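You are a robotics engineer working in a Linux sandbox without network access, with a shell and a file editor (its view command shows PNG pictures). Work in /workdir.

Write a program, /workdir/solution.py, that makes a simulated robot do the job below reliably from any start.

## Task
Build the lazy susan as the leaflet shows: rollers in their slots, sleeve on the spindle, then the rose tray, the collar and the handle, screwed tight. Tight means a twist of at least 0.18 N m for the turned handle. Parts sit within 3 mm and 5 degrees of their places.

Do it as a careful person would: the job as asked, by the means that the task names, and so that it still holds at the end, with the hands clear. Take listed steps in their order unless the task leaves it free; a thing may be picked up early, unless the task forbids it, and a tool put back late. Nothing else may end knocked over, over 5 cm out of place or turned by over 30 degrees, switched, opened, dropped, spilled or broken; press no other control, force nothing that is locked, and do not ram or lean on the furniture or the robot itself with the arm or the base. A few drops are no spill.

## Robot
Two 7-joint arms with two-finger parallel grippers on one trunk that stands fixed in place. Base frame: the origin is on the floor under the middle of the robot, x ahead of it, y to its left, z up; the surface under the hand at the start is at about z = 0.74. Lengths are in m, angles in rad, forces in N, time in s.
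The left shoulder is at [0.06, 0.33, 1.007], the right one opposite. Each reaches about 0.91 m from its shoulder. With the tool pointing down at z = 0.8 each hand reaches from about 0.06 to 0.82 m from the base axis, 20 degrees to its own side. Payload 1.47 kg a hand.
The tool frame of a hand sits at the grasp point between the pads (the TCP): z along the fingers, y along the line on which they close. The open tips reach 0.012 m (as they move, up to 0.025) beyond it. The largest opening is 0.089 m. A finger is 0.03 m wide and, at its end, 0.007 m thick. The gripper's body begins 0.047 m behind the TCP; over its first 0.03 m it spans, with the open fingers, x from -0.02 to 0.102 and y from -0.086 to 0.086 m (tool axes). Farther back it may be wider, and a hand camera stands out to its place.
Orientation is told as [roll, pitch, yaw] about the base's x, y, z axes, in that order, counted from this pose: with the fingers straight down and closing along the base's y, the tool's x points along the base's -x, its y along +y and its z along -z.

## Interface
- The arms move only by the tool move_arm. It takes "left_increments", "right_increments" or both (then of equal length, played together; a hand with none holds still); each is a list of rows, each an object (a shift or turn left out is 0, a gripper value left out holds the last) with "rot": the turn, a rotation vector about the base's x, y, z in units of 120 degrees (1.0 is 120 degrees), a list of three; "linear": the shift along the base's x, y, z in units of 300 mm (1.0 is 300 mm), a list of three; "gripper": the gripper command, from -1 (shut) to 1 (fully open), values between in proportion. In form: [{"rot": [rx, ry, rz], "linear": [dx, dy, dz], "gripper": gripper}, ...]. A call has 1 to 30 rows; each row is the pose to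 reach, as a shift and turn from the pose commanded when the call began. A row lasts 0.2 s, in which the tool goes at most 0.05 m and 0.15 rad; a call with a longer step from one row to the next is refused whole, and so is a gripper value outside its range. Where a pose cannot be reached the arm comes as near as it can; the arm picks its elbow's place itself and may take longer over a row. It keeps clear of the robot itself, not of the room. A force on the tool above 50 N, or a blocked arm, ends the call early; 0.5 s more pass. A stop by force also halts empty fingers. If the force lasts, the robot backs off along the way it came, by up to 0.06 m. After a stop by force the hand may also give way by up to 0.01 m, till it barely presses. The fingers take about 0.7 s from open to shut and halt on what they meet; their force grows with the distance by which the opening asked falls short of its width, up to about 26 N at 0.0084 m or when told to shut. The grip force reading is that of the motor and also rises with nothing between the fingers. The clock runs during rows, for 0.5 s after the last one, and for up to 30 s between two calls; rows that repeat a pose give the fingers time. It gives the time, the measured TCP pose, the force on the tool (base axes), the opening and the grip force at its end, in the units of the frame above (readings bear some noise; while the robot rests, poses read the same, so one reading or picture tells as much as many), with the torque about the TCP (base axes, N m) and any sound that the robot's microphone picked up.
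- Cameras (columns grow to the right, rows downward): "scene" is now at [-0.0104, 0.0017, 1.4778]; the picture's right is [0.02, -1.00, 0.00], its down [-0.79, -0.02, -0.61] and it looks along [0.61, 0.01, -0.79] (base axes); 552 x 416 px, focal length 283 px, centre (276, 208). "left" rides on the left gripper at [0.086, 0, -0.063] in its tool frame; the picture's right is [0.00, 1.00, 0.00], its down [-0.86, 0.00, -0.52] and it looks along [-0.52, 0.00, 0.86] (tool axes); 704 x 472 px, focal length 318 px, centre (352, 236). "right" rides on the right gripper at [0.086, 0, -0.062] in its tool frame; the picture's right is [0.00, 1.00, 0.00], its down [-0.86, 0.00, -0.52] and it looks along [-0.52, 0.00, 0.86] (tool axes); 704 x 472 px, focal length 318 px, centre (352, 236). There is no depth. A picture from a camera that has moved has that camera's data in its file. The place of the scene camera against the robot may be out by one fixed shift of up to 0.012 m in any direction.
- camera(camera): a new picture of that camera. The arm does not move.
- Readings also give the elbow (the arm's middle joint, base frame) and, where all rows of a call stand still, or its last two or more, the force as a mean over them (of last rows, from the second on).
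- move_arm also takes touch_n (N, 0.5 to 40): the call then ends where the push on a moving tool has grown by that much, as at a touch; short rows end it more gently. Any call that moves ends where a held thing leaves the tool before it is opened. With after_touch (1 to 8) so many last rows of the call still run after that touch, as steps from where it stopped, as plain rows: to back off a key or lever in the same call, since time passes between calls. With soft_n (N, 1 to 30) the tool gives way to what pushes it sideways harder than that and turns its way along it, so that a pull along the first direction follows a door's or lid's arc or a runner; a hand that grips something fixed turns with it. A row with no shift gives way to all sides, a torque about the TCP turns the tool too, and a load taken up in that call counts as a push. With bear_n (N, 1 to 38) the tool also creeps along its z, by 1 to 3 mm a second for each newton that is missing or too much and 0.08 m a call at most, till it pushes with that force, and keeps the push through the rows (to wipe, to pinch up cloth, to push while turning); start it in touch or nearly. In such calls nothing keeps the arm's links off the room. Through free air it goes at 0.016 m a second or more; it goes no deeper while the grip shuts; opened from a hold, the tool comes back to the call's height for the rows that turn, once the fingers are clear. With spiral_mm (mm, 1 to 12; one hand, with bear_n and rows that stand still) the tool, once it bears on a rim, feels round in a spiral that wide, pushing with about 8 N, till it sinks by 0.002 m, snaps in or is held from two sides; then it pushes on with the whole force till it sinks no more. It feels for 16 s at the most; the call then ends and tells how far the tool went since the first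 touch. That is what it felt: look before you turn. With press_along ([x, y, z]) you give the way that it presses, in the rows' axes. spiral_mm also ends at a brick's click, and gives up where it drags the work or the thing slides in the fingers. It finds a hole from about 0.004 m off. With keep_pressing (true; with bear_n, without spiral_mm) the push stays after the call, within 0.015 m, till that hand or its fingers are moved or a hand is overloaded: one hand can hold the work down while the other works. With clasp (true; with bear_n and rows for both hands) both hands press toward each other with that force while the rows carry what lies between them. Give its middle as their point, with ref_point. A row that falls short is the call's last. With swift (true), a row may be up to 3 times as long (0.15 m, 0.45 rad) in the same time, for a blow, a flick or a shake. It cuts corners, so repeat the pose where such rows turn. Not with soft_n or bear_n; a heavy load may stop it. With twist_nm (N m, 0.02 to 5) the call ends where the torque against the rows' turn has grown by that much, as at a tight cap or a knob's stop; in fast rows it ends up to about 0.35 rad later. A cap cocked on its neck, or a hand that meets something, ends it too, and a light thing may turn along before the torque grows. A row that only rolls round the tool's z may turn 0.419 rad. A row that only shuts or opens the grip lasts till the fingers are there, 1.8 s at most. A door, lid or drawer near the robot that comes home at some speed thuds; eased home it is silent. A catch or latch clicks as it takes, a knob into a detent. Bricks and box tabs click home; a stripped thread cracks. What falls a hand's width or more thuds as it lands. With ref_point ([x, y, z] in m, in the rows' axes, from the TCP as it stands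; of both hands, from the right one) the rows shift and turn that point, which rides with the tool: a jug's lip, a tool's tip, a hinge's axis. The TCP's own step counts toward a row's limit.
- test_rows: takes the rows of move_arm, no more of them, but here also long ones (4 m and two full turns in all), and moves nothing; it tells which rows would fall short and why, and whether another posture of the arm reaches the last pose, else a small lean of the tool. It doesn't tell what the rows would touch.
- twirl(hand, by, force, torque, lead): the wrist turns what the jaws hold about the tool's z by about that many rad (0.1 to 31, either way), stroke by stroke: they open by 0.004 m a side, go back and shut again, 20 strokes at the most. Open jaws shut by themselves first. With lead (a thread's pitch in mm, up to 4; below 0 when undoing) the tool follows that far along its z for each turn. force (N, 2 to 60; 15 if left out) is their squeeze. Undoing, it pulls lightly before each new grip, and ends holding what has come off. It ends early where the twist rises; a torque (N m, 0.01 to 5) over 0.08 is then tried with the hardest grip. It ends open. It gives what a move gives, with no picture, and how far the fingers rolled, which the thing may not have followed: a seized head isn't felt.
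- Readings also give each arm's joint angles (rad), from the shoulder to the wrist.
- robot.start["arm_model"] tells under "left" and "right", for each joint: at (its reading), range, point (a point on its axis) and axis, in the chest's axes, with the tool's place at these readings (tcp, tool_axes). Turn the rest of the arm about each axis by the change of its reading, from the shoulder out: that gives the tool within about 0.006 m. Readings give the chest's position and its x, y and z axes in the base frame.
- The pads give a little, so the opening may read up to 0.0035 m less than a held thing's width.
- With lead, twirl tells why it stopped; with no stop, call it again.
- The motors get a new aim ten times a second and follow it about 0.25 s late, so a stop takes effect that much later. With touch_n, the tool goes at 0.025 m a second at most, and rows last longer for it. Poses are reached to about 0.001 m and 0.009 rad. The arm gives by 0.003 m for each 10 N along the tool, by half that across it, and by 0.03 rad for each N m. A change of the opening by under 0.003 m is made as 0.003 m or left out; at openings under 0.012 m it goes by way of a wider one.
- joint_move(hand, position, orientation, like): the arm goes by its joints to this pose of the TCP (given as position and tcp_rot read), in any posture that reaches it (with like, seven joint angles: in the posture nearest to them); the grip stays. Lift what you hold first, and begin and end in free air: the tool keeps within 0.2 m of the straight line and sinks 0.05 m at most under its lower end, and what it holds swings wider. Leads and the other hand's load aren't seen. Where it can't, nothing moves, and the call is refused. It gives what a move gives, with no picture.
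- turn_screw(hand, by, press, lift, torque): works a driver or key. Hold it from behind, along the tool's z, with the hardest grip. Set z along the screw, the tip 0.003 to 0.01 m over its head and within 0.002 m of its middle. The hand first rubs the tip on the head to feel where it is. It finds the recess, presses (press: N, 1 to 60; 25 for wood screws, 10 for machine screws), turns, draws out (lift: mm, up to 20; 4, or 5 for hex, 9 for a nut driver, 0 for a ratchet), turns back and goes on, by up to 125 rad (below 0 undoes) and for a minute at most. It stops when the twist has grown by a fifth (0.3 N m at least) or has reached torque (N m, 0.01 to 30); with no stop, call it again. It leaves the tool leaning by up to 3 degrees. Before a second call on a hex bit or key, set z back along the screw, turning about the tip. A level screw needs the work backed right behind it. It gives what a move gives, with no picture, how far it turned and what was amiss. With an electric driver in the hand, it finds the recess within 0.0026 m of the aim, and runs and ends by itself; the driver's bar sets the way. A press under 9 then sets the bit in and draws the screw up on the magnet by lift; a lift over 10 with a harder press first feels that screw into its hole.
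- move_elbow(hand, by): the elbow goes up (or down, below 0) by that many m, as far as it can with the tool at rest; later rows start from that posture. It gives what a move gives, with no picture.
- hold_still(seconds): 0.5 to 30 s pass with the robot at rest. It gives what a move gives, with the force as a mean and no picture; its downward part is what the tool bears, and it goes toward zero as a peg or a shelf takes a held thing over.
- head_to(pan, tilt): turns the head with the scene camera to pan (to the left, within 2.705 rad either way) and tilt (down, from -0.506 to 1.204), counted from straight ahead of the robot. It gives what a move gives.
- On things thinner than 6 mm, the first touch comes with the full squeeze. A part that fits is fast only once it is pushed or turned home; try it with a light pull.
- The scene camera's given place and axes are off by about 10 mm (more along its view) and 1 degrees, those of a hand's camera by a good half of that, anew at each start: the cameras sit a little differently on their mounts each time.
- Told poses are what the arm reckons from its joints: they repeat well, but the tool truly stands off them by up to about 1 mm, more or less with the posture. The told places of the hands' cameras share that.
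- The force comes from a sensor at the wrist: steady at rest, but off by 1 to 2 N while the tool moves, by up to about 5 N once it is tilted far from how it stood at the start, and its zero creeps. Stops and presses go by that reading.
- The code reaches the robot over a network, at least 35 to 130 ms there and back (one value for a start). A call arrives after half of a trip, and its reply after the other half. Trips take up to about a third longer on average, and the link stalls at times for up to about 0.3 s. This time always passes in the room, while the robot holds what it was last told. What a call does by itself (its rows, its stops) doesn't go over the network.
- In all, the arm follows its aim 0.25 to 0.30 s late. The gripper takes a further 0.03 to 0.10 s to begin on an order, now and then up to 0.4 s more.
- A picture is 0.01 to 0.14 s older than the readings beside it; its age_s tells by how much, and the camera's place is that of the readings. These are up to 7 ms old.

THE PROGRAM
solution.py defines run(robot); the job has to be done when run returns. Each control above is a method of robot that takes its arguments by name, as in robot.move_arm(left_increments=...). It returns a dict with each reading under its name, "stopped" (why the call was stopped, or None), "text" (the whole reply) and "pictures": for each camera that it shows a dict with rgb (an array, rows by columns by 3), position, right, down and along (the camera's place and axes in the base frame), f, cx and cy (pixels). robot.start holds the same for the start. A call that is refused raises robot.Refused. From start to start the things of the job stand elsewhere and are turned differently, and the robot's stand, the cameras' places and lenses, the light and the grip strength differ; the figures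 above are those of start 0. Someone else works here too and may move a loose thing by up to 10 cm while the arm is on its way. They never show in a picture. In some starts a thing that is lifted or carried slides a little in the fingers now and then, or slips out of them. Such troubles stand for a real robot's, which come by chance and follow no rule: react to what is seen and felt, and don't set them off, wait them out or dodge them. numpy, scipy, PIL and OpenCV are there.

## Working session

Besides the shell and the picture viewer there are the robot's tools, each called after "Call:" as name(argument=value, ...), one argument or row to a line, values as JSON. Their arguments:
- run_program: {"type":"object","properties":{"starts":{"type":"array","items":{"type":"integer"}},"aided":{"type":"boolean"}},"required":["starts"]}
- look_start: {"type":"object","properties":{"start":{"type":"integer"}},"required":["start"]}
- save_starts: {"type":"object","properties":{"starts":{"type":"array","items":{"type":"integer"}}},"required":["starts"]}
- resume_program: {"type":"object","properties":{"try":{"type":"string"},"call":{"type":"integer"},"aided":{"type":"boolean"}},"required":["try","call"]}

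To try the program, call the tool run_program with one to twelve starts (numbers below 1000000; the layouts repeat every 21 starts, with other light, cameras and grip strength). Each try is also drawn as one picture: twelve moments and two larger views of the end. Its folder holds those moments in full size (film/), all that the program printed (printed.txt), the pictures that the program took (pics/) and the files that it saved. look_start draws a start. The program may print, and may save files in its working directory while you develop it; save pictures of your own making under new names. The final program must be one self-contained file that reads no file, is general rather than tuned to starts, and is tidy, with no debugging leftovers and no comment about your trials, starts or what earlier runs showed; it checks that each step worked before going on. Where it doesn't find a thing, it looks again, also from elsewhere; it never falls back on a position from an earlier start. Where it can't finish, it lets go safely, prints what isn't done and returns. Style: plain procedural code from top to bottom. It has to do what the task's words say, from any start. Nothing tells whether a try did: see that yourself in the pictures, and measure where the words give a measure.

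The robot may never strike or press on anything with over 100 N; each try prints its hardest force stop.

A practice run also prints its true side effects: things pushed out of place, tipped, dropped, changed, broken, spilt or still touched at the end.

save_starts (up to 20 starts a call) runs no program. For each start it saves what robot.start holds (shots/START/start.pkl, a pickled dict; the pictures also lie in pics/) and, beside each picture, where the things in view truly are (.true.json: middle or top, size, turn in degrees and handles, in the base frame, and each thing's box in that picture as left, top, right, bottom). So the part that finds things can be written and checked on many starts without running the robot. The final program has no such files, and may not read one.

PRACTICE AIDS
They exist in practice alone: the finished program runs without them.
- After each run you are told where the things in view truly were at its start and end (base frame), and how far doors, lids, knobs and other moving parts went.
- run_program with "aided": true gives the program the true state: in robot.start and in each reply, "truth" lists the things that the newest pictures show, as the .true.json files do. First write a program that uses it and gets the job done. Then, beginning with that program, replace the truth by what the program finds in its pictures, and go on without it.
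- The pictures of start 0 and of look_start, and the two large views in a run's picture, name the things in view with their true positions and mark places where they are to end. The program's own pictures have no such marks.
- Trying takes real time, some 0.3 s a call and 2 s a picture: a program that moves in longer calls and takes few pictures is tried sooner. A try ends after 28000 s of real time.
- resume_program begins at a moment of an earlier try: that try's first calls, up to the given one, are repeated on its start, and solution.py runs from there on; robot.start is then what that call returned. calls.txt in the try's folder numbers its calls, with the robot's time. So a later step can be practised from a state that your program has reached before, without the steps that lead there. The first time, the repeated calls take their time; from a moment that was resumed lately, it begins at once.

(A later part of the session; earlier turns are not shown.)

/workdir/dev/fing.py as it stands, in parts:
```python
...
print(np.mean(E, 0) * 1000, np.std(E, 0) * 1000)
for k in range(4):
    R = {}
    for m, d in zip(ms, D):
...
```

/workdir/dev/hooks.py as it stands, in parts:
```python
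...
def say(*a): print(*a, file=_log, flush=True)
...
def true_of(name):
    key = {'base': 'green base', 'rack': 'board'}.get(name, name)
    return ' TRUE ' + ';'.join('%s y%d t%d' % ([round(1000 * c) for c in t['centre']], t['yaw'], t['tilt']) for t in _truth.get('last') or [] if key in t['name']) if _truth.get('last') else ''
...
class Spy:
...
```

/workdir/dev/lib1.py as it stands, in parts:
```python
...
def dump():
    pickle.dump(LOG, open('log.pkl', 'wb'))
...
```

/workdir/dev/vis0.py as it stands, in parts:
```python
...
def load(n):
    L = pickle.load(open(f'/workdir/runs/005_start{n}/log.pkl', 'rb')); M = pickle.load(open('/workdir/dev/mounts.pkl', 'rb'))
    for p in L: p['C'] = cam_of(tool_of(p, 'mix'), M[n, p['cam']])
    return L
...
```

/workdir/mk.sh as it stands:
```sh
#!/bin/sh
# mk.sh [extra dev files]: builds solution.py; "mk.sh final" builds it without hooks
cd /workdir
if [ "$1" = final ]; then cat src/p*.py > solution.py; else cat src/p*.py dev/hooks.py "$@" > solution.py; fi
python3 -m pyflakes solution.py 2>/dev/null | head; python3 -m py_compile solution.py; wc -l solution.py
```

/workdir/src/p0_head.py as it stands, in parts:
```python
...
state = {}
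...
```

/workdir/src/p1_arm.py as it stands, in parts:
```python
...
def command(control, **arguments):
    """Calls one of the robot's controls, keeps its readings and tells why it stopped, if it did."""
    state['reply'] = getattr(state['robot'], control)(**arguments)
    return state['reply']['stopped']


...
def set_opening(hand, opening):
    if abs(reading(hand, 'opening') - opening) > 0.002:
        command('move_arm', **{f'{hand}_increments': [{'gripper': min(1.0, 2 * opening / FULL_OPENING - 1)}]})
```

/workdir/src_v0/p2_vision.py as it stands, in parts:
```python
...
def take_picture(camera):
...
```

View /workdir/runs/010_start13/film.png

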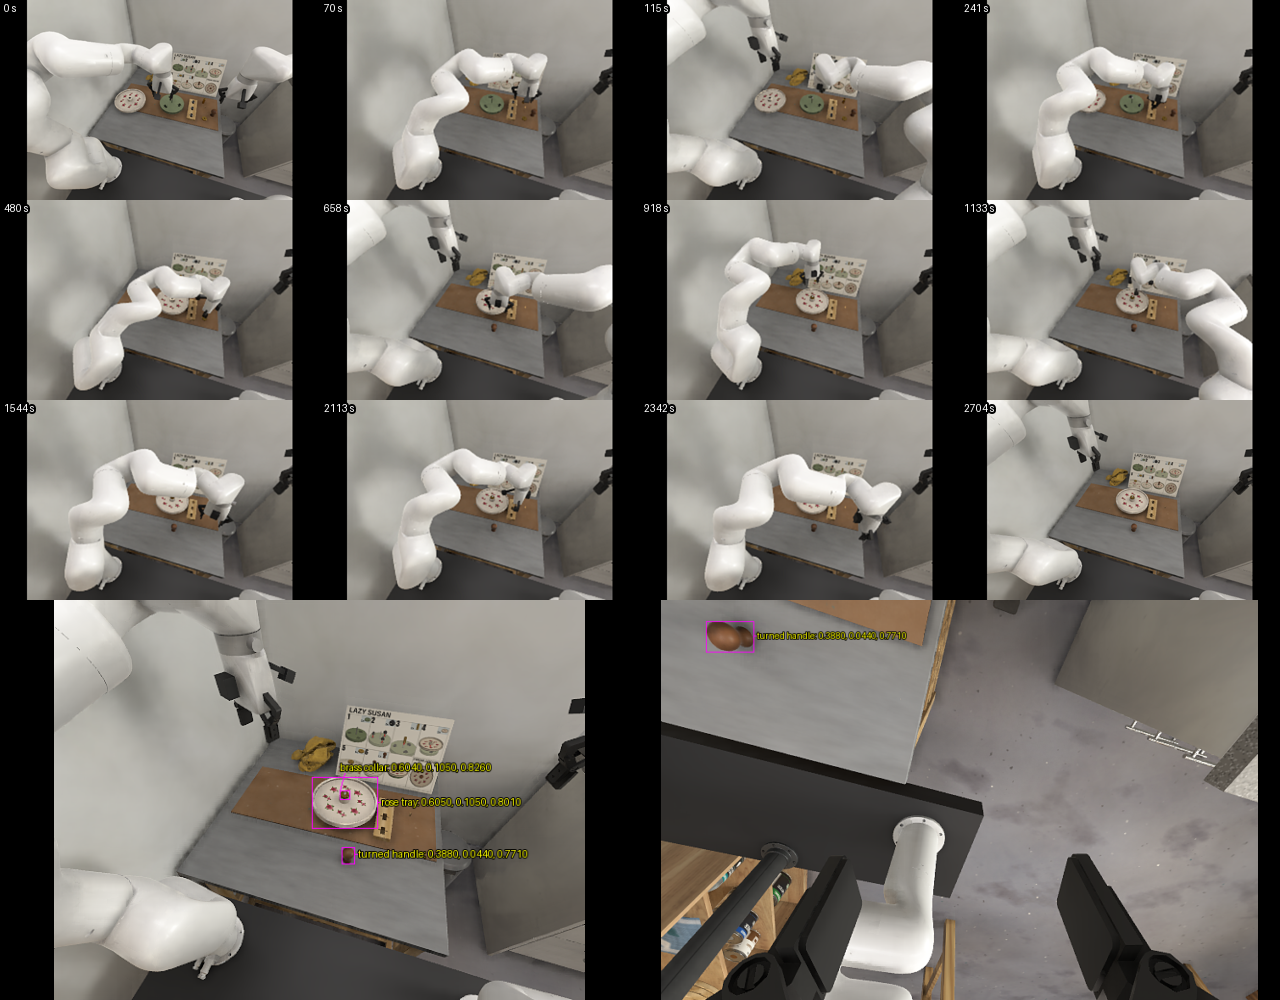

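```bash
cd /workdir && L=runs/010_start13/log.txt; n=$(grep -n "PLAN call 425" $L | cut -d: -f1); sed -n "$((n+12)),$((n+75))p" $L | cut -c1-290; grep -n "STOP" $L | grep -v "as much as was asked" | cut -c1-250 | head; head -5 runs/010_start13/calls.txt | cut -c1-200; ls runs/010_start13
```

```text
    . 437 move_ l t679 [387.4  43.  819.6] F [-0.6, 0.7, -0.9] T [-0.1, -0.08, 0.01] w 0.0528   
    . 438 move_ l t680 [388.3  43.5 819.6] F [-0.6, 0.8, -0.9] T [-0.12, -0.09, 0.02] w 0.0528   
    . 439 move_ l t682 [388.2  42.9 794.9] F [-0.5, 0.6, -0.6] T [-0.09, -0.07, 0.01] w 0.0528 {'touch_n': 4}  
    . 440 move_ l t684 [388.2  42.9 795.2] F [-0.4, 0.6, -0.7] T [-0.1, -0.05, 0.01] w 0.0396   
    . 441 move_ l t686 [387.4  43.3 895.5] F [-0.1, 0.7, -0.9] T [-0.12, -0.02, 0.01] w 0.0396   
  picked
    . 442 move_ l t687 [386.6  43.6 931.7] F [-0.1, 0.4, -0.9] T [-0.07, -0.01, 0.0] w 0.0396   
    . 443 joint l t690 [597.8 103.2 931.1] F [-0.5, 0.9, -1.1] T [-0.14, -0.07, 0.0] w 0.0396   
    . 444 move_ l t690 [597.3 103.  915.3] F [-0.4, 0.6, -1.1] T [-0.1, -0.05, 0.0] w 0.0396   
    . pic 60 left call 446
  hold pic 60 handle [ 0.   0.  23.9] az0 tilt180.0 q0.00 o0.00 -> handle [-0.1  0.1 23.4] az-113 tilt179.9 q0.91 o0.00 world handle [597.5 102.9 892.2] az84 tilt0.2 q0.91 o0.00  TRUE [598, 103, 892] y-24 t0
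  refit spindle [599.1 103.2 805.3] az0 tilt0.0 q0.00 o0.00 -> spindle [599.  103.6 805.3] az109 tilt0.0 q0.17 o0.00  TRUE 
  base base [599.  103.6 769.8] 21.7 q0.96  TRUE [598, 103, 794] y51 t0
  work_in handle [599.  103.6 860.3] az0 tilt0.0 q0.00 o0.00 drop None tcp [598.8 103.5 883.7] tilt0
    . 447 move_ l t693 [599.  103.8 899.9] F [-0.4, 0.8, -1.2] T [-0.14, -0.05, 0.01] w 0.0396   
    . 448 move_ l t694 [598.6 103.9 897.7] F [-0.3, 0.5, -1.0] T [-0.07, -0.02, 0.01] w 0.0396   
    . 449 move_ l t694 [598.9 102.7 900.2] F [-0.5, 0.7, -1.1] T [-0.1, -0.07, 0.0] w 0.0396   
    . 450 move_ l t695 [598.8 103.8 898.8] F [-0.2, 0.7, -0.9] T [-0.11, 0.0, 0.0] w 0.0396   
    . 451 move_ l t696 [598.9 103.6 899.1] F [-0.3, 0.7, -0.9] T [-0.1, -0.03, 0.0] w 0.0396   
    . 452 move_ l t698 [598.6 103.3 892.7] F [-0.5, 0.6, -0.3] T [-0.1, -0.05, -0.01] w 0.0396 {'touch_n': 4} STOP stopped in row 6 (left hand): the force on the tool changed by as much as was asked; the commanded pose now lies on the row's line 
    . 453 move_ l t715 [600.8 106.3 891.5] F [-6.3, 4.5, 7.9] T [-0.07, 0.06, 0.03] w 0.0391 {'bear_n': 8, 'spiral_mm': 3, 'press_along': [0, 0, -1]}  
    . 454 move_ l t716 [601.  106.3 891.5] F [-2.2, 2.8, 0.0] T [-0.12, -0.07, 0.02] w 0.0391 {'touch_n': 4} STOP stopped in row 3 (left hand): the force on the tool changed by as much as was asked; the commanded pose now lies on the row's line 
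    . 455 move_ l t734 [602.6 106.2 890.7] F [-6.2, 0.1, 7.1] T [0.02, 0.06, 0.01] w 0.0391 {'bear_n': 8, 'spiral_mm': 3, 'press_along': [0, 0, -1]}  
    . 456 move_ l t735 [602.7 106.2 890.6] F [-1.5, -1.4, -0.6] T [-0.07, 0.02, -0.01] w 0.0391 {'touch_n': 4} STOP stopped in row 3 (left hand): the force on the tool changed by as much as was asked; the commanded pose now lies on the row's line 
    . 457 move_ l t752 [606.7 107.1 889.2] F [-2.9, 5.3, 7.1] T [0.06, -0.16, 0.04] w 0.0391 {'bear_n': 8, 'spiral_mm': 3, 'press_along': [0, 0, -1]}  
    . 458 move_ l t753 [606.7 107.1 889.2] F [-1.6, 0.4, -0.7] T [-0.09, -0.11, 0.01] w 0.0391 {'touch_n': 4} STOP stopped in row 3 (left hand): the force on the tool changed by as much as was asked; the commanded pose now lies on the row's line 
    . 459 move_ l t770 [608.  103.8 888.2] F [2.0, 4.0, 5.3] T [0.03, -0.03, 0.02] w 0.0389 {'bear_n': 8, 'spiral_mm': 3, 'press_along': [0, 0, -1]}  
  WORK_IN FAILED
    . 460 move_ l t772 [604.6 101.3 909.3] F [-0.5, 0.1, -1.2] T [-0.01, -0.05, 0.0] w 0.0389   
    . 461 move_ l t774 [605.1 101.2 932.6] F [-0.4, 0.4, -1.3] T [-0.06, -0.04, 0.0] w 0.0389   
    . 462 joint l t775 [599.1 103.3 930.5] F [-0.5, 0.3, -1.3] T [-0.04, -0.05, 0.01] w 0.0389   
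    . 463 move_ l t776 [598.9 103.4 915.3] F [-0.6, 0.6, -1.2] T [-0.1, -0.07, 0.0] w 0.0389   
    . pic 61 left call 465
  hold pic 61 handle [-0.1  0.1 23.4] az-113 tilt179.9 q0.91 o0.00 -> handle [ 0.6  0.  19.3] az-162 tilt179.5 q0.86 o0.00 world handle [598.4 103.2 895.9] az6 tilt0.3 q0.86 o0.00  TRUE [599, 103, 895] y-29 t0
  refit spindle [599.1 103.2 805.3] az0 tilt0.0 q0.00 o0.00 -> spindle [600.1 101.5 805.3] az-59 tilt0.0 q0.28 o0.00  TRUE 
  base base [600.1 101.5 769.8] 21.7 q0.96  TRUE [601, 101, 794] y44 t0
    . 466 move_ l t778 [598.9 103.4 915.2] F [-0.3, 0.4, -1.2] T [-0.06, -0.04, 0.0] w 0.0389   
    . 467 move_ l t780 [598.4 103.5 930.6] F [-0.5, 0.2, -1.4] T [-0.04, -0.08, 0.01] w 0.0389   
    . 468 joint l t780 [600.5 101.2 931. ] F [-0.5, 0.1, -1.4] T [-0.02, -0.06, 0.0] w 0.0389   
    . 469 move_ l t781 [601.  101.6 912.2] F [-0.6, 0.1, -1.1] T [-0.01, -0.09, 0.01] w 0.0389   
    . pic 62 left call 471
  hold pic 62 handle [ 0.6  0.  19.3] az-162 tilt179.5 q0.86 o0.00 -> handle [ 0.6  0.  19.3] az-143 tilt179.7 q0.85 o0.00 world handle [600.2 101.8 891.7] az-152 tilt0.4 q0.85 o0.00  TRUE [600, 102, 891] y-29 t0
  refit spindle [599.1 103.2 805.3] az0 tilt0.0 q0.00 o0.00 -> spindle [600.2 101.4 805.3] az-58 tilt0.0 q0.20 o0.00  TRUE 
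  base base [600.2 101.4 769.8] 21.7 q0.96  TRUE [601, 101, 794] y44 t0
  work_in handle [600.2 101.4 860.3] az0 tilt0.0 q0.00 o0.00 drop None tcp [600.6 101.6 879.6] tilt0
    . 472 move_ l t784 [601.2 102.  896. ] F [-0.7, 0.6, -1.0] T [-0.08, -0.09, 0.01] w 0.0389   
    . 473 move_ l t784 [599.6 101.3 893.8] F [-0.4, 0.4, -1.4] T [-0.06, -0.05, 0.0] w 0.0389   
    . 474 move_ l t785 [601.3 101.9 895.5] F [-0.8, 0.6, -1.0] T [-0.09, -0.1, 0.01] w 0.0389   
    . 475 move_ l t786 [600.4 100.7 895. ] F [-0.6, 0.4, -1.3] T [-0.06, -0.07, 0.01] w 0.0389   
    . 476 move_ l t787 [601.1 102.2 894.7] F [-0.6, 0.2, -1.2] T [-0.04, -0.07, 0.0] w 0.0389   
    . 477 move_ l t789 [600.9 101.8 888.2] F [-0.1, 0.2, -0.7] T [-0.06, -0.04, 0.0] w 0.0389 {'touch_n': 4} STOP stopped in row 6 (left hand): the force on the tool changed by as much as was asked; the commanded pose now lies on the row's line 
    . 478 move_ l t806 [602.8 102.3 887.1] F [-1.5, 0.6, 5.7] T [-0.16, -0.01, 0.03] w 0.0389 {'bear_n': 8, 'spiral_mm': 3, 'press_along': [0, 0, -1]}  
    . 479 move_ l t807 [602.8 102.3 887.1] F [-0.9, 0.6, -0.3] T [-0.08, -0.07, 0.0] w 0.0389 {'touch_n': 4} STOP stopped in row 3 (left hand): the force on the tool changed by as much as was asked; the commanded pose now lies on the row's line 
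    . 480 move_ l t824 [605.4 103.  886.2] F [3.5, 5.5, 5.5] T [0.05, -0.02, -0.03] w 0.0389 {'bear_n': 8, 'spiral_mm': 3, 'press_along': [0, 0, -1]}  
    . 481 move_ l t826 [605.5 103.  886.2] F [-0.6, 0.7, -0.3] T [-0.06, -0.07, -0.01] w 0.0389 {'touch_n': 4} STOP stopped in row 2 (left hand): the force on the tool changed by as much as was asked; the commanded pose now lies on the row's line 
    . 482 move_ l t843 [608.6 105.2 885.1] F [-1.2, 4.6, 6.3] T [0.02, -0.15, 0.03] w 0.0389 {'bear_n': 8, 'spiral_mm': 3, 'press_along': [0, 0, -1]}  
    . 483 move_ l t844 [608.6 105.2 885.1] F [-0.7, 0.8, -0.3] T [-0.05, -0.06, -0.02] w 0.0389 {'touch_n': 4} STOP stopped in row 3 (left hand): the force on the tool changed by as much as was asked; the commanded pose now lies on the row's line 
    . 484 move_ l t861 [611.6 106.7 884.4] F [1.6, 6.7, 5.2] T [0.04, -0.06, 0.02] w 0.0389 {'bear_n': 8, 'spiral_mm': 3, 'press_along': [0, 0, -1]}  
  WORK_IN FAILED
    . 485 move_ l t862 [608.4 102.6 905.1] F [-0.1, 0.2, -1.6] T [-0.03, 0.01, 0.0] w 0.0389   
    . 486 move_ l t864 [608.  102.6 931.4] F [-0.6, 0.3, -1.4] T [-0.04, -0.07, 0.0] w 0.0389   
    . 487 joint l t865 [387.9  43.8 931. ] F [-0.4, 0.4, -2.0] T [-0.06, -0.05, 0.0] w 0.0389   
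    . 488 move_ l t866 [388.2  43.5 890.4] F [-0.7, 0.2, -1.4] T [-0.02, -0.08, 0.01] w 0.0389   
    . 489 move_ l t870 [388.2  43.4 824.9] F [-0.3, 0.1, -1.7] T [-0.01, -0.03, 0.0] w 0.0389 {'touch_n': 6}  
244:    . 228 move_ r t343 [598.2 104.4 822.8] F [-0.8, -0.2, 0.8] T [-0.03, -0.08, 0.01] w 0.0173 {'bear_n': 8, 'spiral_mm': 3, 'press_along': [0, 0, -1]} STOP stopped in row 3 (right hand): it sank and bears again, or is held from two sides; the co
1007:    . 977 joint r t1642 [ 368.8  226.4 1028.2] F [1.9, -2.0, 5.8] T [0.18, 0.26, -0.01] w 0.0888  STOP stopped (left hand): the force on the tool passed its limit at 72 N (the readings are from after the stop); the commanded pose is  
1009:    . 980 joint r t1644 [ 360.   221.9 1015.7] F [-0.3, 0.0, 0.0] T [0.01, -0.02, -0.05] w 0.0888  STOP stopped (left hand): the arm was blocked (arm near the other arm); the commanded pose is now the measured one 
1016:    . 988 joint r t1651 [ 360.9  222.1 1015.9] F [-0.6, -0.4, -0.1] T [0.07, -0.08, -0.05] w 0.0888  STOP stopped (right hand): the arm was blocked (hand on the other arm); the commanded pose is now the measured one 
1 3.4 s joint_move
2 6.5 s joint_move
3 7.6 s hold_still
4 7.7 s camera
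5 10.1 s joint_move
calls.txt
film
film.png
log.txt
pics
printed.txt
shots.pkl
solution.py
```

```bash
cd /workdir && L=runs/010_start13/log.txt; sed -n "992,1010p" $L | cut -c1-200; grep -c REFUSED $L; grep REFUSED $L | head -3 | cut -c1-400; python3 - <<'E'
import pickle
S=pickle.load(open('/workdir/runs/010_start13/shots.pkl','rb'))
print(len(S))
last=None
for i,s in enumerate(S[:52]):
    h=[(t['centre'],t['tilt']) for t in s['truth'] or [] if 'handle' in t['name']]
    if h: print(i,s['call'],h, end=' | ')
E
n=$(grep -n "PLAN call 296" $L | cut -d: -f1); sed -n "$((n-12)),$((n+18))p" $L | cut -c1-150; du -sh runs/010_start13
```

```text
    . pic 154 left call 964
  found roller pic 154 []  TRUE [561, 149, 767] y-136 t90;[665, 120, 767] y-76 t90;[587, 44, 767] y-16 t90
    . 965 move_ l t1617 [484.6 350.1 930.8] F [-0.2, 0.4, -1.3] T [-0.07, 0.0, -0.01] w 0.0888   
    . 966 joint l t1623 [647.4 196.1 930.3] F [0.2, 0.7, -1.0] T [-0.12, 0.06, -0.01] w 0.0888   
    . 967 move_ l t1624 [647.1 196.5 888.1] F [0.2, 0.5, -0.4] T [-0.09, 0.04, -0.02] w 0.0888   
    . pic 155 left call 969
    . 970 move_ l t1626 [646.9 196.8 930.9] F [0.2, 0.6, -0.8] T [-0.1, 0.07, -0.01] w 0.0888   
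    . 971 joint l t1632 [625.5 113.1 931.2] F [-0.2, 0.7, -0.9] T [-0.12, -0.01, -0.01] w 0.0888   
    . 972 move_ l t1633 [624.6 113.2 886.6] F [0.1, 0.6, -1.4] T [-0.11, 0.04, -0.01] w 0.0888   
    . pic 156 left call 974
  refit spindle [599.1 103.2 805.3] az0 tilt0.0 q0.00 o0.00 -> spindle [599.3 102.2 805.3] az-79 tilt0.0 q0.19 o0.00  TRUE 
  base base [599.3 102.2 769.8] 21.7 q0.96  TRUE [604, 105, 794] y44 t0
  found roller pic 156 []  TRUE [561, 149, 767] y-136 t90;[665, 120, 767] y-76 t90;[587, 44, 767] y-16 t90
    . 975 move_ l t1637 [624.6 113.  930.6] F [-0.1, 0.5, -1.8] T [-0.08, -0.01, -0.01] w 0.0888   
    . 976 joint l t1640 [ 399.9  279.8 1199.8] F [-0.1, 0.6, -1.1] T [-0.11, 0.01, 0.0] w 0.0888   
    . 977 joint r t1642 [ 368.8  226.4 1028.2] F [1.9, -2.0, 5.8] T [0.18, 0.26, -0.01] w 0.0888  STOP stopped (left hand): the force on the tool passed its limit at 72 N (the readings are from after 
    . pic 157 right call 979
    . 980 joint r t1644 [ 360.   221.9 1015.7] F [-0.3, 0.0, 0.0] T [0.01, -0.02, -0.05] w 0.0888  STOP stopped (left hand): the arm was blocked (arm near the other arm); the commanded pose is now the
    . pic 158 right call 982
8
  REFUSED 747 joint_move it found no way there; nothing moved
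  REFUSED 983 joint_move it found no way there; nothing moved
  REFUSED 1301 joint_move it found no way there; nothing moved
295
0 4 [([0.581, -0.207, 0.777], 0)] | 1 9 [([0.581, -0.207, 0.777], 0)] | 2 12 [([0.581, -0.207, 0.777], 0)] | 3 15 [([0.581, -0.207, 0.777], 0)] | 4 22 [([0.581, -0.207, 0.777], 0)] | 5 25 [([0.581, -0.207, 0.777], 0)] | 6 28 [([0.581, -0.207, 0.777], 0)] | 7 33 [([0.581, -0.207, 0.777], 0)] | 8 38 [([0.581, -0.207, 0.777], 0)] | 9 43 [([0.581, -0.207, 0.777], 0)] | 10 48 [([0.581, -0.207, 0.777], 0)] | 11 53 [([0.581, -0.207, 0.777], 0)] | 12 58 [([0.581, -0.207, 0.777], 0)] | 13 65 [([0.581, -0.207, 0.777], 0)] | 14 76 [([0.581, -0.207, 0.777], 0)] | 15 83 [([0.581, -0.207, 0.777], 0)] | 16 90 [([0.581, -0.207, 0.777], 0)] | 17 104 [([0.581, -0.207, 0.777], 0)] | 18 109 [([0.581, -0.207, 0.777], 0)] | 19 116 [([0.581, -0.207, 0.777], 0)] | 20 127 [([0.581, -0.207, 0.777], 0)] | 21 134 [([0.581, -0.207, 0.777], 0)] | 22 148 [([0.581, -0.207, 0.777], 0)] | 23 153 [([0.581, -0.207, 0.777], 0)] | 24 159 [([0.581, -0.207, 0.777], 0)] | 25 171 [([0.581, -0.207, 0.777], 0)] | 26 178 [([0.581, -0.207, 0.777], 0)] | 27 192 [([0.581, -0.207, 0.777], 0)] | 28 197 [([0.581, -0.207, 0.777], 0)] | 29 202 [([0.581, -0.207, 0.777], 0)] | 30 207 [([0.581, -0.207, 0.777], 0)] | 31 214 [([0.581, -0.207, 0.777], 0)] | 32 225 [([0.581, -0.207, 0.777], 0)] | 33 237 [([0.581, -0.207, 0.777], 0)] | 34 242 [([0.581, -0.207, 0.777], 0)] | 35 248 [([0.581, -0.207, 0.777], 0)] | 36 253 [([0.581, -0.207, 0.777], 0)] | 37 259 [([0.581, -0.207, 0.777], 0)] | 38 269 [([0.581, -0.207, 0.777], 0)] | 39 281 [([0.581, -0.207, 0.777], 0)] | 40 286 [([0.581, -0.207, 0.777], 0)] | 41 291 [([0.581, -0.207, 0.777], 0)] | 42 296 [([0.581, -0.207, 0.777], 0)] | 43 302 [([0.661, -0.189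, 0.764], 83)] | 44 312 [([0.661, -0.189, 0.764], 83)] | 45 323 [([0.661, -0.189, 0.764], 83)] | 46 328 [([0.661, -0.189, 0.764], 83)] | 47 333 [([0.661, -0.189, 0.764], 83)] | 48 338 [([0.661, -0.189, 0.764], 83)] | 49 344 [([0.661, -0.189, 0.764], 83)] | 50 349 [([0.661, -0.189, 0.764], 83)] | 51 355 [([0.661, -0.189, 0.764], 83)] |   found tray pic 40 ['tray [599.1 103.2 800.3] az-7 tilt0.0 q0.81 o0.72']  TRUE [599, 103, 801] y-170 t0
  refit spindle [599.1 103.2 805.3] az0 tilt0.0 q0.00 o0.00 -> spindle [598.3 103.2 805.3] az172 tilt0.0 q0.95 o0.00  TRUE 
  base base [598.3 103.2 769.8] 21.7 q0.96  TRUE [598, 103, 794] y51 t0
    . 287 move_ l t452 [598.  164.5 930.4] F [0.0, 0.0, -0.9] T [0.0, 0.0, 0.0] w 0.0888   
    . 288 joint l t454 [531.7 -89.3 931.5] F [-0.2, 0.1, -0.3] T [-0.02, -0.01, -0.01] w 0.0888   
    . 289 move_ l t456 [531.6 -90.1 876.4] F [0.1, 0.2, -0.5] T [-0.03, 0.03, 0.0] w 0.0888   
    . pic 41 left call 291
    . 292 move_ l t458 [531.8 -89.7 931.2] F [0.0, 0.2, -0.8] T [-0.04, 0.01, -0.01] w 0.0888   
    . 293 joint l t464 [ 470.9 -151.1  931. ] F [0.0, 0.2, -0.6] T [-0.02, 0.0, 0.0] w 0.0888   
    . 294 move_ l t465 [ 470.  -151.2  876.3] F [0.0, 0.0, -0.4] T [0.01, 0.0, -0.01] w 0.0888   
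    . pic 42 left call 296
  found collar pic 42 ['collar [ 531.4 -151.6  750. ] az-117 tilt0.0 q0.98 o0.97']  TRUE [531, -152, 750] y90 t0
PLAN call 296 collar [ 531.4 -151.6  750. ] az-117 tilt0.0 q0.98 o0.97 -> ('left', 'collar [ 0.   0.  20.9] az0 tilt180.0 q0.00 o0.00', 'cost0.00', 't
    . 297 move_ l t468 [ 470.6 -151.3  930.9] F [0.0, 0.0, -0.4] T [0.0, 0.0, 0.0] w 0.0888   
    . 298 joint l t474 [ 531.5 -152.   931. ] F [-0.2, -0.1, -0.4] T [0.01, -0.03, -0.01] w 0.0888   
    . 299 move_ l t475 [ 531.2 -151.2  870.9] F [-0.2, -0.2, -0.5] T [0.04, -0.03, 0.0] w 0.0888   
    . 300 move_ l t478 [ 531.6 -151.9  821.3] F [-0.1, 0.0, -0.4] T [-0.01, -0.02, 0.0] w 0.0888 {'touch_n': 6}  
    . pic 43 left call 302
  refit collar [ 531.4 -151.6  750. ] az-117 tilt0.0 q0.98 o0.97 -> collar [ 531.3 -151.6  749.9] az-120 tilt0.1 q0.87 o0.97  TRUE [531, -152, 750] y9
    . 303 move_ l t480 [ 531.5 -151.8  820.9] F [-0.1, 0.3, -0.7] T [-0.04, -0.02, -0.01] w 0.048   
    . 304 move_ l t482 [ 531.3 -151.4  795.9] F [-0.2, 0.0, -0.5] T [0.0, -0.01, 0.0] w 0.048   
    . 305 move_ l t484 [ 531.4 -151.6  771.2] F [-0.4, 0.2, -0.6] T [-0.04, -0.05, -0.01] w 0.048 {'touch_n': 4}  
    . 306 move_ l t486 [ 531.6 -151.8  771.5] F [-0.7, 0.6, 1.2] T [0.05, -0.01, 0.0] w 0.034   
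    . 307 move_ l t488 [ 531.4 -151.7  870.7] F [-0.3, 0.5, -1.2] T [-0.06, -0.04, 0.0] w 0.034   
  picked
    . 308 move_ l t490 [ 531.1 -151.2  931.1] F [-0.2, -0.2, -1.8] T [0.03, -0.01, 0.0] w 0.034   
    . 309 joint l t495 [598.3 103.7 930.6] F [0.0, 0.2, -1.1] T [-0.02, 0.0, 0.0] w 0.034   
    . 310 move_ l t496 [598.2 103.  885.9] F [-0.3, 0.5, -1.0] T [-0.08, -0.04, 0.0] w 0.034   
    . pic 44 left call 312
  hold pic 44 collar [ 0.   0.  20.9] az0 tilt180.0 q0.00 o0.00 -> collar [-0.6  0.  22.2] az180 tilt178.4 q0.79 o0.00 world collar [598.6 103.4 863.4
  refit spindle [599.1 103.2 805.3] az0 tilt0.0 q0.00 o0.00 -> spindle [598.9 103.4 805.3] az136 tilt0.0 q0.42 o0.00  TRUE 
229M	runs/010_start13
```

```bash
cd /workdir && cat > dev/e7.py <<'E'
def run(robot):
    robot = Spy(robot)
    state.update(robot=robot, reply=robot.start, solids={}, mounts={}, grey={}, aims={}, plates={}, parts=[], tight=False)
    say(list(robot.start.keys()))
    def look():
        take_picture('left'); say(true_of('handle'), true_of('base'), true_of('tray'), true_of('collar'))
    for k in range(9):
        command('twirl', hand='left', by=6.28, force=15, torque=0.07, lead=1.25); look()
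        say(state['reply']['text'][:0])
    pickle.dump(_shots, open('shots.pkl', 'wb'))
E
./mk.sh dev/e7.py
```

```text
1364 solution.py
```

Call:
resume_program(
  try="010_start13",
  call=452,
  aided=true,
)

```text
start 13: the program ran to its end; ended at 930 s after 27 calls; force stops 0; side effects: none; picture: runs/011_start13/film.png
truly, at the start (base frame, m): round green base middle [0.599, 0.104, 0.794], turned 52.0 degrees; black roller middle [0.522, -0.057, 0.765], turned 180.0 degrees; black roller middle [0.587, -0.057, 0.765], turned 180.0 degrees; black roller middle [0.652, -0.057, 0.765], turned 180.0 degrees; brass sleeve middle [0.683, -0.136, 0.772], turned -73.0 degrees; rose tray middle [0.545, 0.438, 0.765], turned -69.0 degrees; brass collar middle [0.531, -0.152, 0.75], turned 90.0 degrees; turned handle middle [0.581, -0.207, 0.777], turned 90.0 degrees; lazy susan project board middle [0.607, 0.143, 0.754], turned -90.0 degrees
truly, at the end (base frame, m): rose tray middle [0.599, 0.103, 0.801], turned -170.0 degrees; brass collar middle [0.599, 0.104, 0.826], turned -128.0 degrees; turned handle middle [0.599, 0.104, 0.861], turned -25.0 degrees; lazy susan project board middle [0.607, 0.143, 0.754], turned -90.0 degrees; lazy susan leaflet middle [0.884, -0.029, 0.873], turned -91.0 degrees; yellow t-shirt middle [0.889, 0.306, 0.775], its own corners (two of the hem, then the upper outer ends) [[0.913, 0.246, 0.741], [0.866, 0.297, 0.741], [0.9, 0.412, 0.741], [0.928, 0.33, 0.741]], the middle of its top edge [0.91, 0.322, 0.817], 17% lying open
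```

```bash
cd /workdir; ls runs | tail -2; cat runs/$(ls runs | tail -1)/log.txt | grep -v "pic\|^$" | cut -c1-520
```

```text
010_start13
011_start13
    . 1 twirl l t727 [599.  103.8 891.1] F [-0.3, 0.6, -0.9] T [-0.08, -0.03, 0.01] w 0.0576 {'by': 6.28, 'force': 15, 'torque': 0.07, 'lead': 1.25}  ['fingers rolled: 6.283', 'strokes: 3']
 TRUE [599, 103, 867] y-24 t0  TRUE [599, 103, 794] y51 t0  TRUE [600, 103, 801] y-170 t0  TRUE [598, 104, 826] y-128 t0
    . 4 twirl l t758 [598.9 103.8 889.9] F [-0.4, 0.2, -0.9] T [-0.03, -0.05, 0.0] w 0.0576 {'by': 6.28, 'force': 15, 'torque': 0.07, 'lead': 1.25}  ['fingers rolled: 6.283', 'strokes: 3']
 TRUE [599, 103, 866] y-25 t0  TRUE [599, 103, 794] y51 t0  TRUE [599, 103, 801] y-170 t0  TRUE [598, 104, 826] y-128 t0
    . 7 twirl l t789 [598.5 103.7 889.4] F [-0.7, 0.5, -0.7] T [-0.07, -0.08, 0.02] w 0.0576 {'by': 6.28, 'force': 15, 'torque': 0.07, 'lead': 1.25}  ['fingers rolled: 6.283', 'strokes: 3']
 TRUE [599, 103, 865] y-24 t0  TRUE [599, 103, 794] y51 t0  TRUE [599, 103, 801] y-169 t0  TRUE [598, 104, 826] y-128 t0
    . 10 twirl l t819 [598.7 103.6 888.4] F [-0.8, 0.1, -1.2] T [0.0, -0.09, 0.0] w 0.0576 {'by': 6.28, 'force': 15, 'torque': 0.07, 'lead': 1.25}  ['fingers rolled: 6.283', 'strokes: 3']
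 TRUE [599, 104, 863] y-24 t0  TRUE [599, 104, 794] y51 t0  TRUE [599, 103, 801] y-169 t0  TRUE [599, 104, 826] y-128 t0
    . 13 twirl l t851 [599.2 104.  888.2] F [-0.4, 0.5, -1.3] T [-0.08, -0.05, 0.0] w 0.0576 {'by': 6.28, 'force': 15, 'torque': 0.07, 'lead': 1.25}  ['fingers rolled: 6.283', 'strokes: 3']
 TRUE [599, 104, 862] y-24 t0  TRUE [599, 104, 794] y51 t0  TRUE [599, 103, 801] y-169 t0  TRUE [599, 104, 826] y-128 t0
    . 16 twirl l t890 [598.9 103.9 887.9] F [-0.6, 0.4, -1.1] T [-0.07, -0.07, 0.01] w 0.058 {'by': 6.28, 'force': 15, 'torque': 0.07, 'lead': 1.25} STOP the twist at the wrist rose to the torque asked for ['fingers rolled: 5.411', 'strokes: 4', 'stopped: the twist at the wrist rose to the torque asked for']
 TRUE [599, 104, 861] y-23 t0  TRUE [599, 104, 794] y51 t0  TRUE [599, 103, 801] y-169 t0  TRUE [599, 104, 826] y-129 t0
    . 19 twirl l t903 [598.8 104.1 888.1] F [-0.4, 0.3, -1.1] T [-0.03, -0.04, 0.01] w 0.0576 {'by': 6.28, 'force': 15, 'torque': 0.07, 'lead': 1.25} STOP the twist at the wrist rose to the torque asked for ['fingers rolled: 0.017', 'strokes: 2', 'stopped: the twist at the wrist rose to the torque asked for']
 TRUE [599, 104, 861] y-21 t0  TRUE [599, 104, 794] y50 t0  TRUE [599, 104, 801] y-170 t0  TRUE [599, 104, 826] y-128 t0
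    . 22 twirl l t916 [598.8 104.2 888.3] F [-0.4, 0.2, -1.4] T [-0.03, -0.05, 0.01] w 0.058 {'by': 6.28, 'force': 15, 'torque': 0.07, 'lead': 1.25} STOP the twist at the wrist rose to the torque asked for ['fingers rolled: 0.017', 'strokes: 2', 'stopped: the twist at the wrist rose to the torque asked for']
 TRUE [599, 104, 861] y-24 t0  TRUE [599, 104, 794] y50 t0  TRUE [599, 103, 801] y-170 t0  TRUE [599, 104, 826] y-128 t0
    . 25 twirl l t929 [598.8 104.3 888.5] F [-0.2, 0.1, -0.8] T [-0.02, -0.03, 0.01] w 0.058 {'by': 6.28, 'force': 15, 'torque': 0.07, 'lead': 1.25} STOP the twist at the wrist rose to the torque asked for ['fingers rolled: 0.017', 'strokes: 2', 'stopped: the twist at the wrist rose to the torque asked for']
 TRUE [599, 104, 861] y-25 t0  TRUE [599, 104, 794] y50 t0  TRUE [599, 103, 801] y-170 t0  TRUE [599, 104, 826] y-128 t0
```

```bash
cd /workdir && cat > dev/e7.py <<'E'
def run(robot):
    robot = Spy(robot)
    state.update(robot=robot, reply=robot.start, solids={}, mounts={}, grey={}, aims={}, plates={}, parts=[], tight=False)
    h = 'left'
    def look():
        take_picture('left'); say(true_of('handle'), true_of('base'), true_of('tray'), state['reply']['left_tcp_rot'], state['reply']['left_torque'], state['reply']['left_joint angles'][6])
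    def roll(a, n=2, **k):
        command('move_arm', left_increments=[{'rot': [0, 0, -a * (i + 1) / n / math.radians(120)]} for i in range(n)], **k)
    for k in range(2):
        if command('twirl', hand='left', by=31, force=15, torque=0.07, lead=1.25): break
    look()
    set_opening(h, 0); look()
    for k in range(8):
        roll(0.04)
    look()
    for k in range(3):
        roll(0.06)
    look()
    set_opening(h, 0.055); look(); set_opening(h, 0)
    for k in range(8):
        roll(-0.04)
    look()
    set_opening(h, 0.055)
    command('twirl', hand='left', by=1.0, force=26, torque=0.26, lead=1.25); look()
    say(state['reply']['text'][-600:])
    set_opening(h, 0)
    for k in range(8):
        roll(-0.03)
    look()
    roll(0.6, 30, bear_n=8, twist_nm=0.26); look()
    say(state['reply']['text'][-600:])
    pickle.dump(_shots, open('shots.pkl', 'wb'))
E
./mk.sh dev/e7.py
```

```text
1386 solution.py
```

Call:
resume_program(
  try="010_start13",
  call=452,
  aided=true,
)

```text
start 13: the program ran to its end; ended at 896 s after 54 calls; force stops 0; side effects: susan handle is still touched; picture: runs/012_start13/film.png
truly, at the start (base frame, m): round green base middle [0.599, 0.104, 0.794], turned 52.0 degrees; black roller middle [0.522, -0.057, 0.765], turned 180.0 degrees; black roller middle [0.587, -0.057, 0.765], turned 180.0 degrees; black roller middle [0.652, -0.057, 0.765], turned 180.0 degrees; brass sleeve middle [0.683, -0.136, 0.772], turned -73.0 degrees; rose tray middle [0.545, 0.438, 0.765], turned -69.0 degrees; brass collar middle [0.531, -0.152, 0.75], turned 90.0 degrees; turned handle middle [0.581, -0.207, 0.777], turned 90.0 degrees; lazy susan project board middle [0.607, 0.143, 0.754], turned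 -90.0 degrees
truly, at the end (base frame, m): rose tray middle [0.599, 0.103, 0.801], turned -169.0 degrees; brass collar middle [0.598, 0.104, 0.826], turned -128.0 degrees; turned handle middle [0.599, 0.103, 0.862], turned -164.0 degrees; lazy susan project board middle [0.607, 0.143, 0.754], turned -90.0 degrees; lazy susan leaflet middle [0.884, -0.029, 0.873], turned -91.0 degrees; yellow t-shirt middle [0.889, 0.306, 0.775], its own corners (two of the hem, then the upper outer ends) [[0.913, 0.246, 0.741], [0.866, 0.297, 0.741], [0.9, 0.412, 0.741], [0.928, 0.33, 0.741]], the middle of its top edge [0.91, 0.322, 0.817], 17% lying open
```

```bash
cd /workdir; cat runs/$(ls runs | tail -1)/log.txt | grep -v "pic\|^$\|^right\|^left\|^chest\|^head" | cut -c1-330
```

```text
    . 1 twirl l t762 [599.3 103.5 889.7] F [-0.3, 0.8, -0.9] T [-0.12, -0.04, 0.0] w 0.0576 {'by': 31, 'force': 15, 'torque': 0.07, 'lead': 1.25}  ['fingers rolled: 16.232', 'strokes: 6']
    . 2 twirl l t830 [598.5 103.2 887.4] F [-0.5, 0.4, -0.8] T [-0.04, -0.06, 0.01] w 0.0576 {'by': 31, 'force': 15, 'torque': 0.07, 'lead': 1.25}  ['fingers rolled: 16.057', 'strokes: 6']
 TRUE [599, 103, 862] y-76 t0  TRUE   TRUE [599, 103, 801] y-169 t0 [0.003, 0.005, -0.449] [-0.03, -0.05, 0.01] -2.953
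    . 5 move_ l t833 [598.6 103.2 887.6] F [-0.6, 0.5, -1.0] T [-0.07, -0.08, 0.02] w 0.0396   
 TRUE [599, 103, 862] y-76 t0  TRUE   TRUE [599, 103, 801] y-169 t0 [0.003, 0.005, -0.449] [-0.05, -0.09, 0.01] -2.953
    . 8 move_ l t835 [598.6 103.2 887.6] F [-0.7, 0.1, -0.9] T [-0.02, -0.09, 0.02] w 0.0396   
    . 9 move_ l t836 [598.6 103.2 887.6] F [-0.7, 0.4, -1.3] T [-0.04, -0.1, 0.03] w 0.0396   
    . 10 move_ l t837 [598.6 103.2 887.5] F [-0.6, 0.4, -1.2] T [-0.02, -0.09, 0.03] w 0.0396   
    . 11 move_ l t838 [598.6 103.2 887.5] F [-0.8, 0.4, -1.0] T [-0.06, -0.05, 0.02] w 0.0396   
    . 12 move_ l t839 [598.6 103.2 887.5] F [-0.5, 0.3, -1.2] T [-0.02, -0.02, 0.02] w 0.0396   
    . 13 move_ l t840 [598.5 103.2 887.5] F [-0.5, -0.1, -1.2] T [0.0, -0.07, 0.03] w 0.0396   
    . 14 move_ l t841 [598.5 103.2 887.5] F [-0.3, 0.2, -1.1] T [0.0, -0.04, 0.02] w 0.0396   
    . 15 move_ l t842 [598.5 103.2 887.5] F [-0.8, 0.1, -0.9] T [-0.04, -0.05, 0.03] w 0.0396   
 TRUE [599, 103, 862] y-95 t0  TRUE   TRUE [599, 103, 801] y-169 t0 [0.004, 0.005, -0.766] [-0.04, -0.02, 0.02] -3.063
    . 18 move_ l t844 [598.5 103.1 887.5] F [-0.5, -0.2, -0.9] T [0.01, -0.09, -0.01] w 0.0396   
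    . 19 move_ l t846 [598.5 103.1 887.4] F [-0.2, 0.3, -1.2] T [-0.07, -0.02, 0.0] w 0.0396   
    . 20 move_ l t846 [598.3 103.2 887.4] F [-0.9, 0.0, -1.0] T [0.02, -0.06, 0.01] w 0.0396   
 TRUE [599, 103, 862] y-105 t0  TRUE   TRUE [599, 103, 801] y-169 t0 [0.005, 0.007, -0.946] [-0.05, -0.07, 0.02] -3.06
    . 23 move_ l t849 [598.4 103.2 887.5] F [-0.7, 0.1, -1.1] T [-0.02, -0.09, 0.01] w 0.0548   
 TRUE [599, 103, 862] y-105 t0  TRUE   TRUE [599, 103, 801] y-169 t0 [0.005, 0.007, -0.946] [-0.03, -0.04, 0.01] -3.06
    . 26 move_ l t852 [598.3 103.2 887.6] F [-0.7, 0.2, -1.5] T [-0.03, -0.09, 0.01] w 0.0396   
    . 27 move_ l t853 [598.3 103.2 887.6] F [-0.6, 0.2, -1.3] T [-0.02, -0.09, -0.02] w 0.0396   
    . 28 move_ l t854 [598.3 103.2 887.6] F [-0.5, 0.3, -0.5] T [-0.02, -0.07, -0.03] w 0.0396   
    . 29 move_ l t855 [598.3 103.2 887.6] F [-0.4, 0.1, -1.3] T [-0.07, -0.03, -0.01] w 0.0396   
    . 30 move_ l t856 [598.3 103.1 887.6] F [-0.1, 0.1, -1.1] T [-0.03, -0.01, -0.03] w 0.0396   
    . 31 move_ l t857 [598.3 103.1 887.7] F [-0.6, 0.1, -1.3] T [-0.04, -0.06, -0.03] w 0.0396   
    . 32 move_ l t858 [598.3 103.1 887.7] F [-0.8, 0.3, -1.3] T [-0.04, -0.11, -0.01] w 0.0396   
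    . 33 move_ l t859 [598.3 103.1 887.7] F [-0.4, 0.7, -1.2] T [-0.08, -0.04, 0.0] w 0.0396   
    . 34 move_ l t860 [598.3 103.1 887.7] F [-0.8, 0.5, 1.2] T [0.01, -0.05, -0.01] w 0.0396   
 TRUE [599, 103, 862] y-87 t0  TRUE   TRUE [599, 103, 801] y-169 t0 [0.005, 0.005, -0.628] [0.01, -0.04, 0.0] -2.754
    . 37 move_ l t862 [598.3 103.2 887.3] F [-0.4, 0.4, -1.1] T [-0.05, -0.05, 0.01] w 0.0548   
    . 38 twirl l t876 [598.2 103.4 887.4] F [-0.4, 0.0, -1.3] T [0.01, -0.04, 0.01] w 0.058 {'by': 1.0, 'force': 26, 'torque': 0.26, 'lead': 1.25}  ['fingers rolled: 0.995', 'strokes: 1']
 TRUE [598, 103, 862] y-144 t0  TRUE   TRUE [599, 103, 801] y-169 t0 [0.005, 0.005, -0.564] [-0.01, -0.05, 0.01] -2.782
ning: 0.058
    . 41 move_ l t879 [598.2 103.4 887.5] F [-0.5, 0.3, -1.1] T [-0.03, -0.07, 0.01] w 0.0396   
    . 42 move_ l t880 [598.2 103.4 887.5] F [-0.5, 0.2, -1.2] T [-0.03, -0.07, -0.02] w 0.0396   
    . 43 move_ l t881 [598.2 103.4 887.6] F [-0.4, 0.6, -1.1] T [-0.08, -0.06, -0.02] w 0.0396   
    . 44 move_ l t882 [598.2 103.4 887.6] F [-0.1, 0.0, -1.1] T [-0.01, 0.0, 0.0] w 0.0396   
    . 45 move_ l t883 [598.2 103.4 887.6] F [-0.6, 0.1, -1.4] T [-0.01, -0.05, -0.02] w 0.0396   
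    . 46 move_ l t884 [598.2 103.4 887.6] F [-0.6, 0.5, -1.5] T [-0.1, -0.06, -0.03] w 0.0396   
    . 47 move_ l t885 [598.2 103.4 887.6] F [-0.3, 0.1, -1.1] T [-0.04, -0.03, -0.03] w 0.0396   
    . 48 move_ l t886 [598.2 103.4 887.6] F [-0.4, 0.0, -1.1] T [-0.04, -0.05, -0.01] w 0.0396   
    . 49 move_ l t887 [598.2 103.4 887.6] F [-0.6, 0.4, -1.5] T [-0.08, -0.1, -0.03] w 0.0396   
 TRUE [598, 103, 862] y-130 t0  TRUE   TRUE [599, 103, 801] y-169 t0 [0.005, 0.005, -0.323] [-0.05, -0.06, -0.02] -2.559
    . 52 move_ l t894 [598.5 103.2 887.2] F [-1.9, 2.1, 5.9] T [0.01, -0.14, 0.01] w 0.0396 {'bear_n': 8, 'twist_nm': 0.26}  
 TRUE [599, 103, 862] y-164 t0  TRUE   TRUE [599, 103, 801] y-169 t0 [0.007, 0.0, -0.922] [0.04, -0.17, 0.0] -3.061
rip_force: 27.6
```

```bash
cd /workdir && python3 - <<'E'
p='dev/e7.py'; s=open(p).read()
s=s.replace("for k in range(2):\n        if command","for k in range(4):\n        if command")
s=s.replace("    look()\n    set_opening(h, 0); look()\n","    look(); roll(state['reply']['left_joint angles'][6] * -1, 12)\n    set_opening(h, 0); look()\n",1)
s=s.replace("""    for k in range(8):
        roll(0.04)
    look()
    for k in range(3):
        roll(0.06)
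    look()
""","""    for k in range(14):
        roll(0.025)
        if state['reply']['left_torque'][2] > 0.3: break
    look()
""")
s=s.replace("say(state['reply']['text'][-600:])","")
open(p,'w').write(s)
E
./mk.sh dev/e7.py
```

```text
1384 solution.py
```

Call:
resume_program(
  try="010_start13",
  call=452,
  aided=true,
)

```text
start 13: the program ran to its end; ended at 926 s after 49 calls; force stops 0; side effects: susan handle is still touched; picture: runs/013_start13/film.png
truly, at the start (base frame, m): round green base middle [0.599, 0.104, 0.794], turned 52.0 degrees; black roller middle [0.522, -0.057, 0.765], turned 180.0 degrees; black roller middle [0.587, -0.057, 0.765], turned 180.0 degrees; black roller middle [0.652, -0.057, 0.765], turned 180.0 degrees; brass sleeve middle [0.683, -0.136, 0.772], turned -73.0 degrees; rose tray middle [0.545, 0.438, 0.765], turned -69.0 degrees; brass collar middle [0.531, -0.152, 0.75], turned 90.0 degrees; turned handle middle [0.581, -0.207, 0.777], turned 90.0 degrees; lazy susan project board middle [0.607, 0.143, 0.754], turned -90.0 degrees
truly, at the end (base frame, m): rose tray middle [0.599, 0.103, 0.801], turned -171.0 degrees; brass collar middle [0.599, 0.104, 0.826], turned -130.0 degrees; turned handle middle [0.599, 0.103, 0.861], turned -35.0 degrees; lazy susan project board middle [0.607, 0.143, 0.754], turned -90.0 degrees; lazy susan leaflet middle [0.884, -0.029, 0.873], turned -91.0 degrees; yellow t-shirt middle [0.889, 0.306, 0.775], its own corners (two of the hem, then the upper outer ends) [[0.913, 0.246, 0.741], [0.866, 0.297, 0.741], [0.9, 0.412, 0.741], [0.928, 0.33, 0.741]], the middle of its top edge [0.91, 0.322, 0.817], 17% lying open
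```

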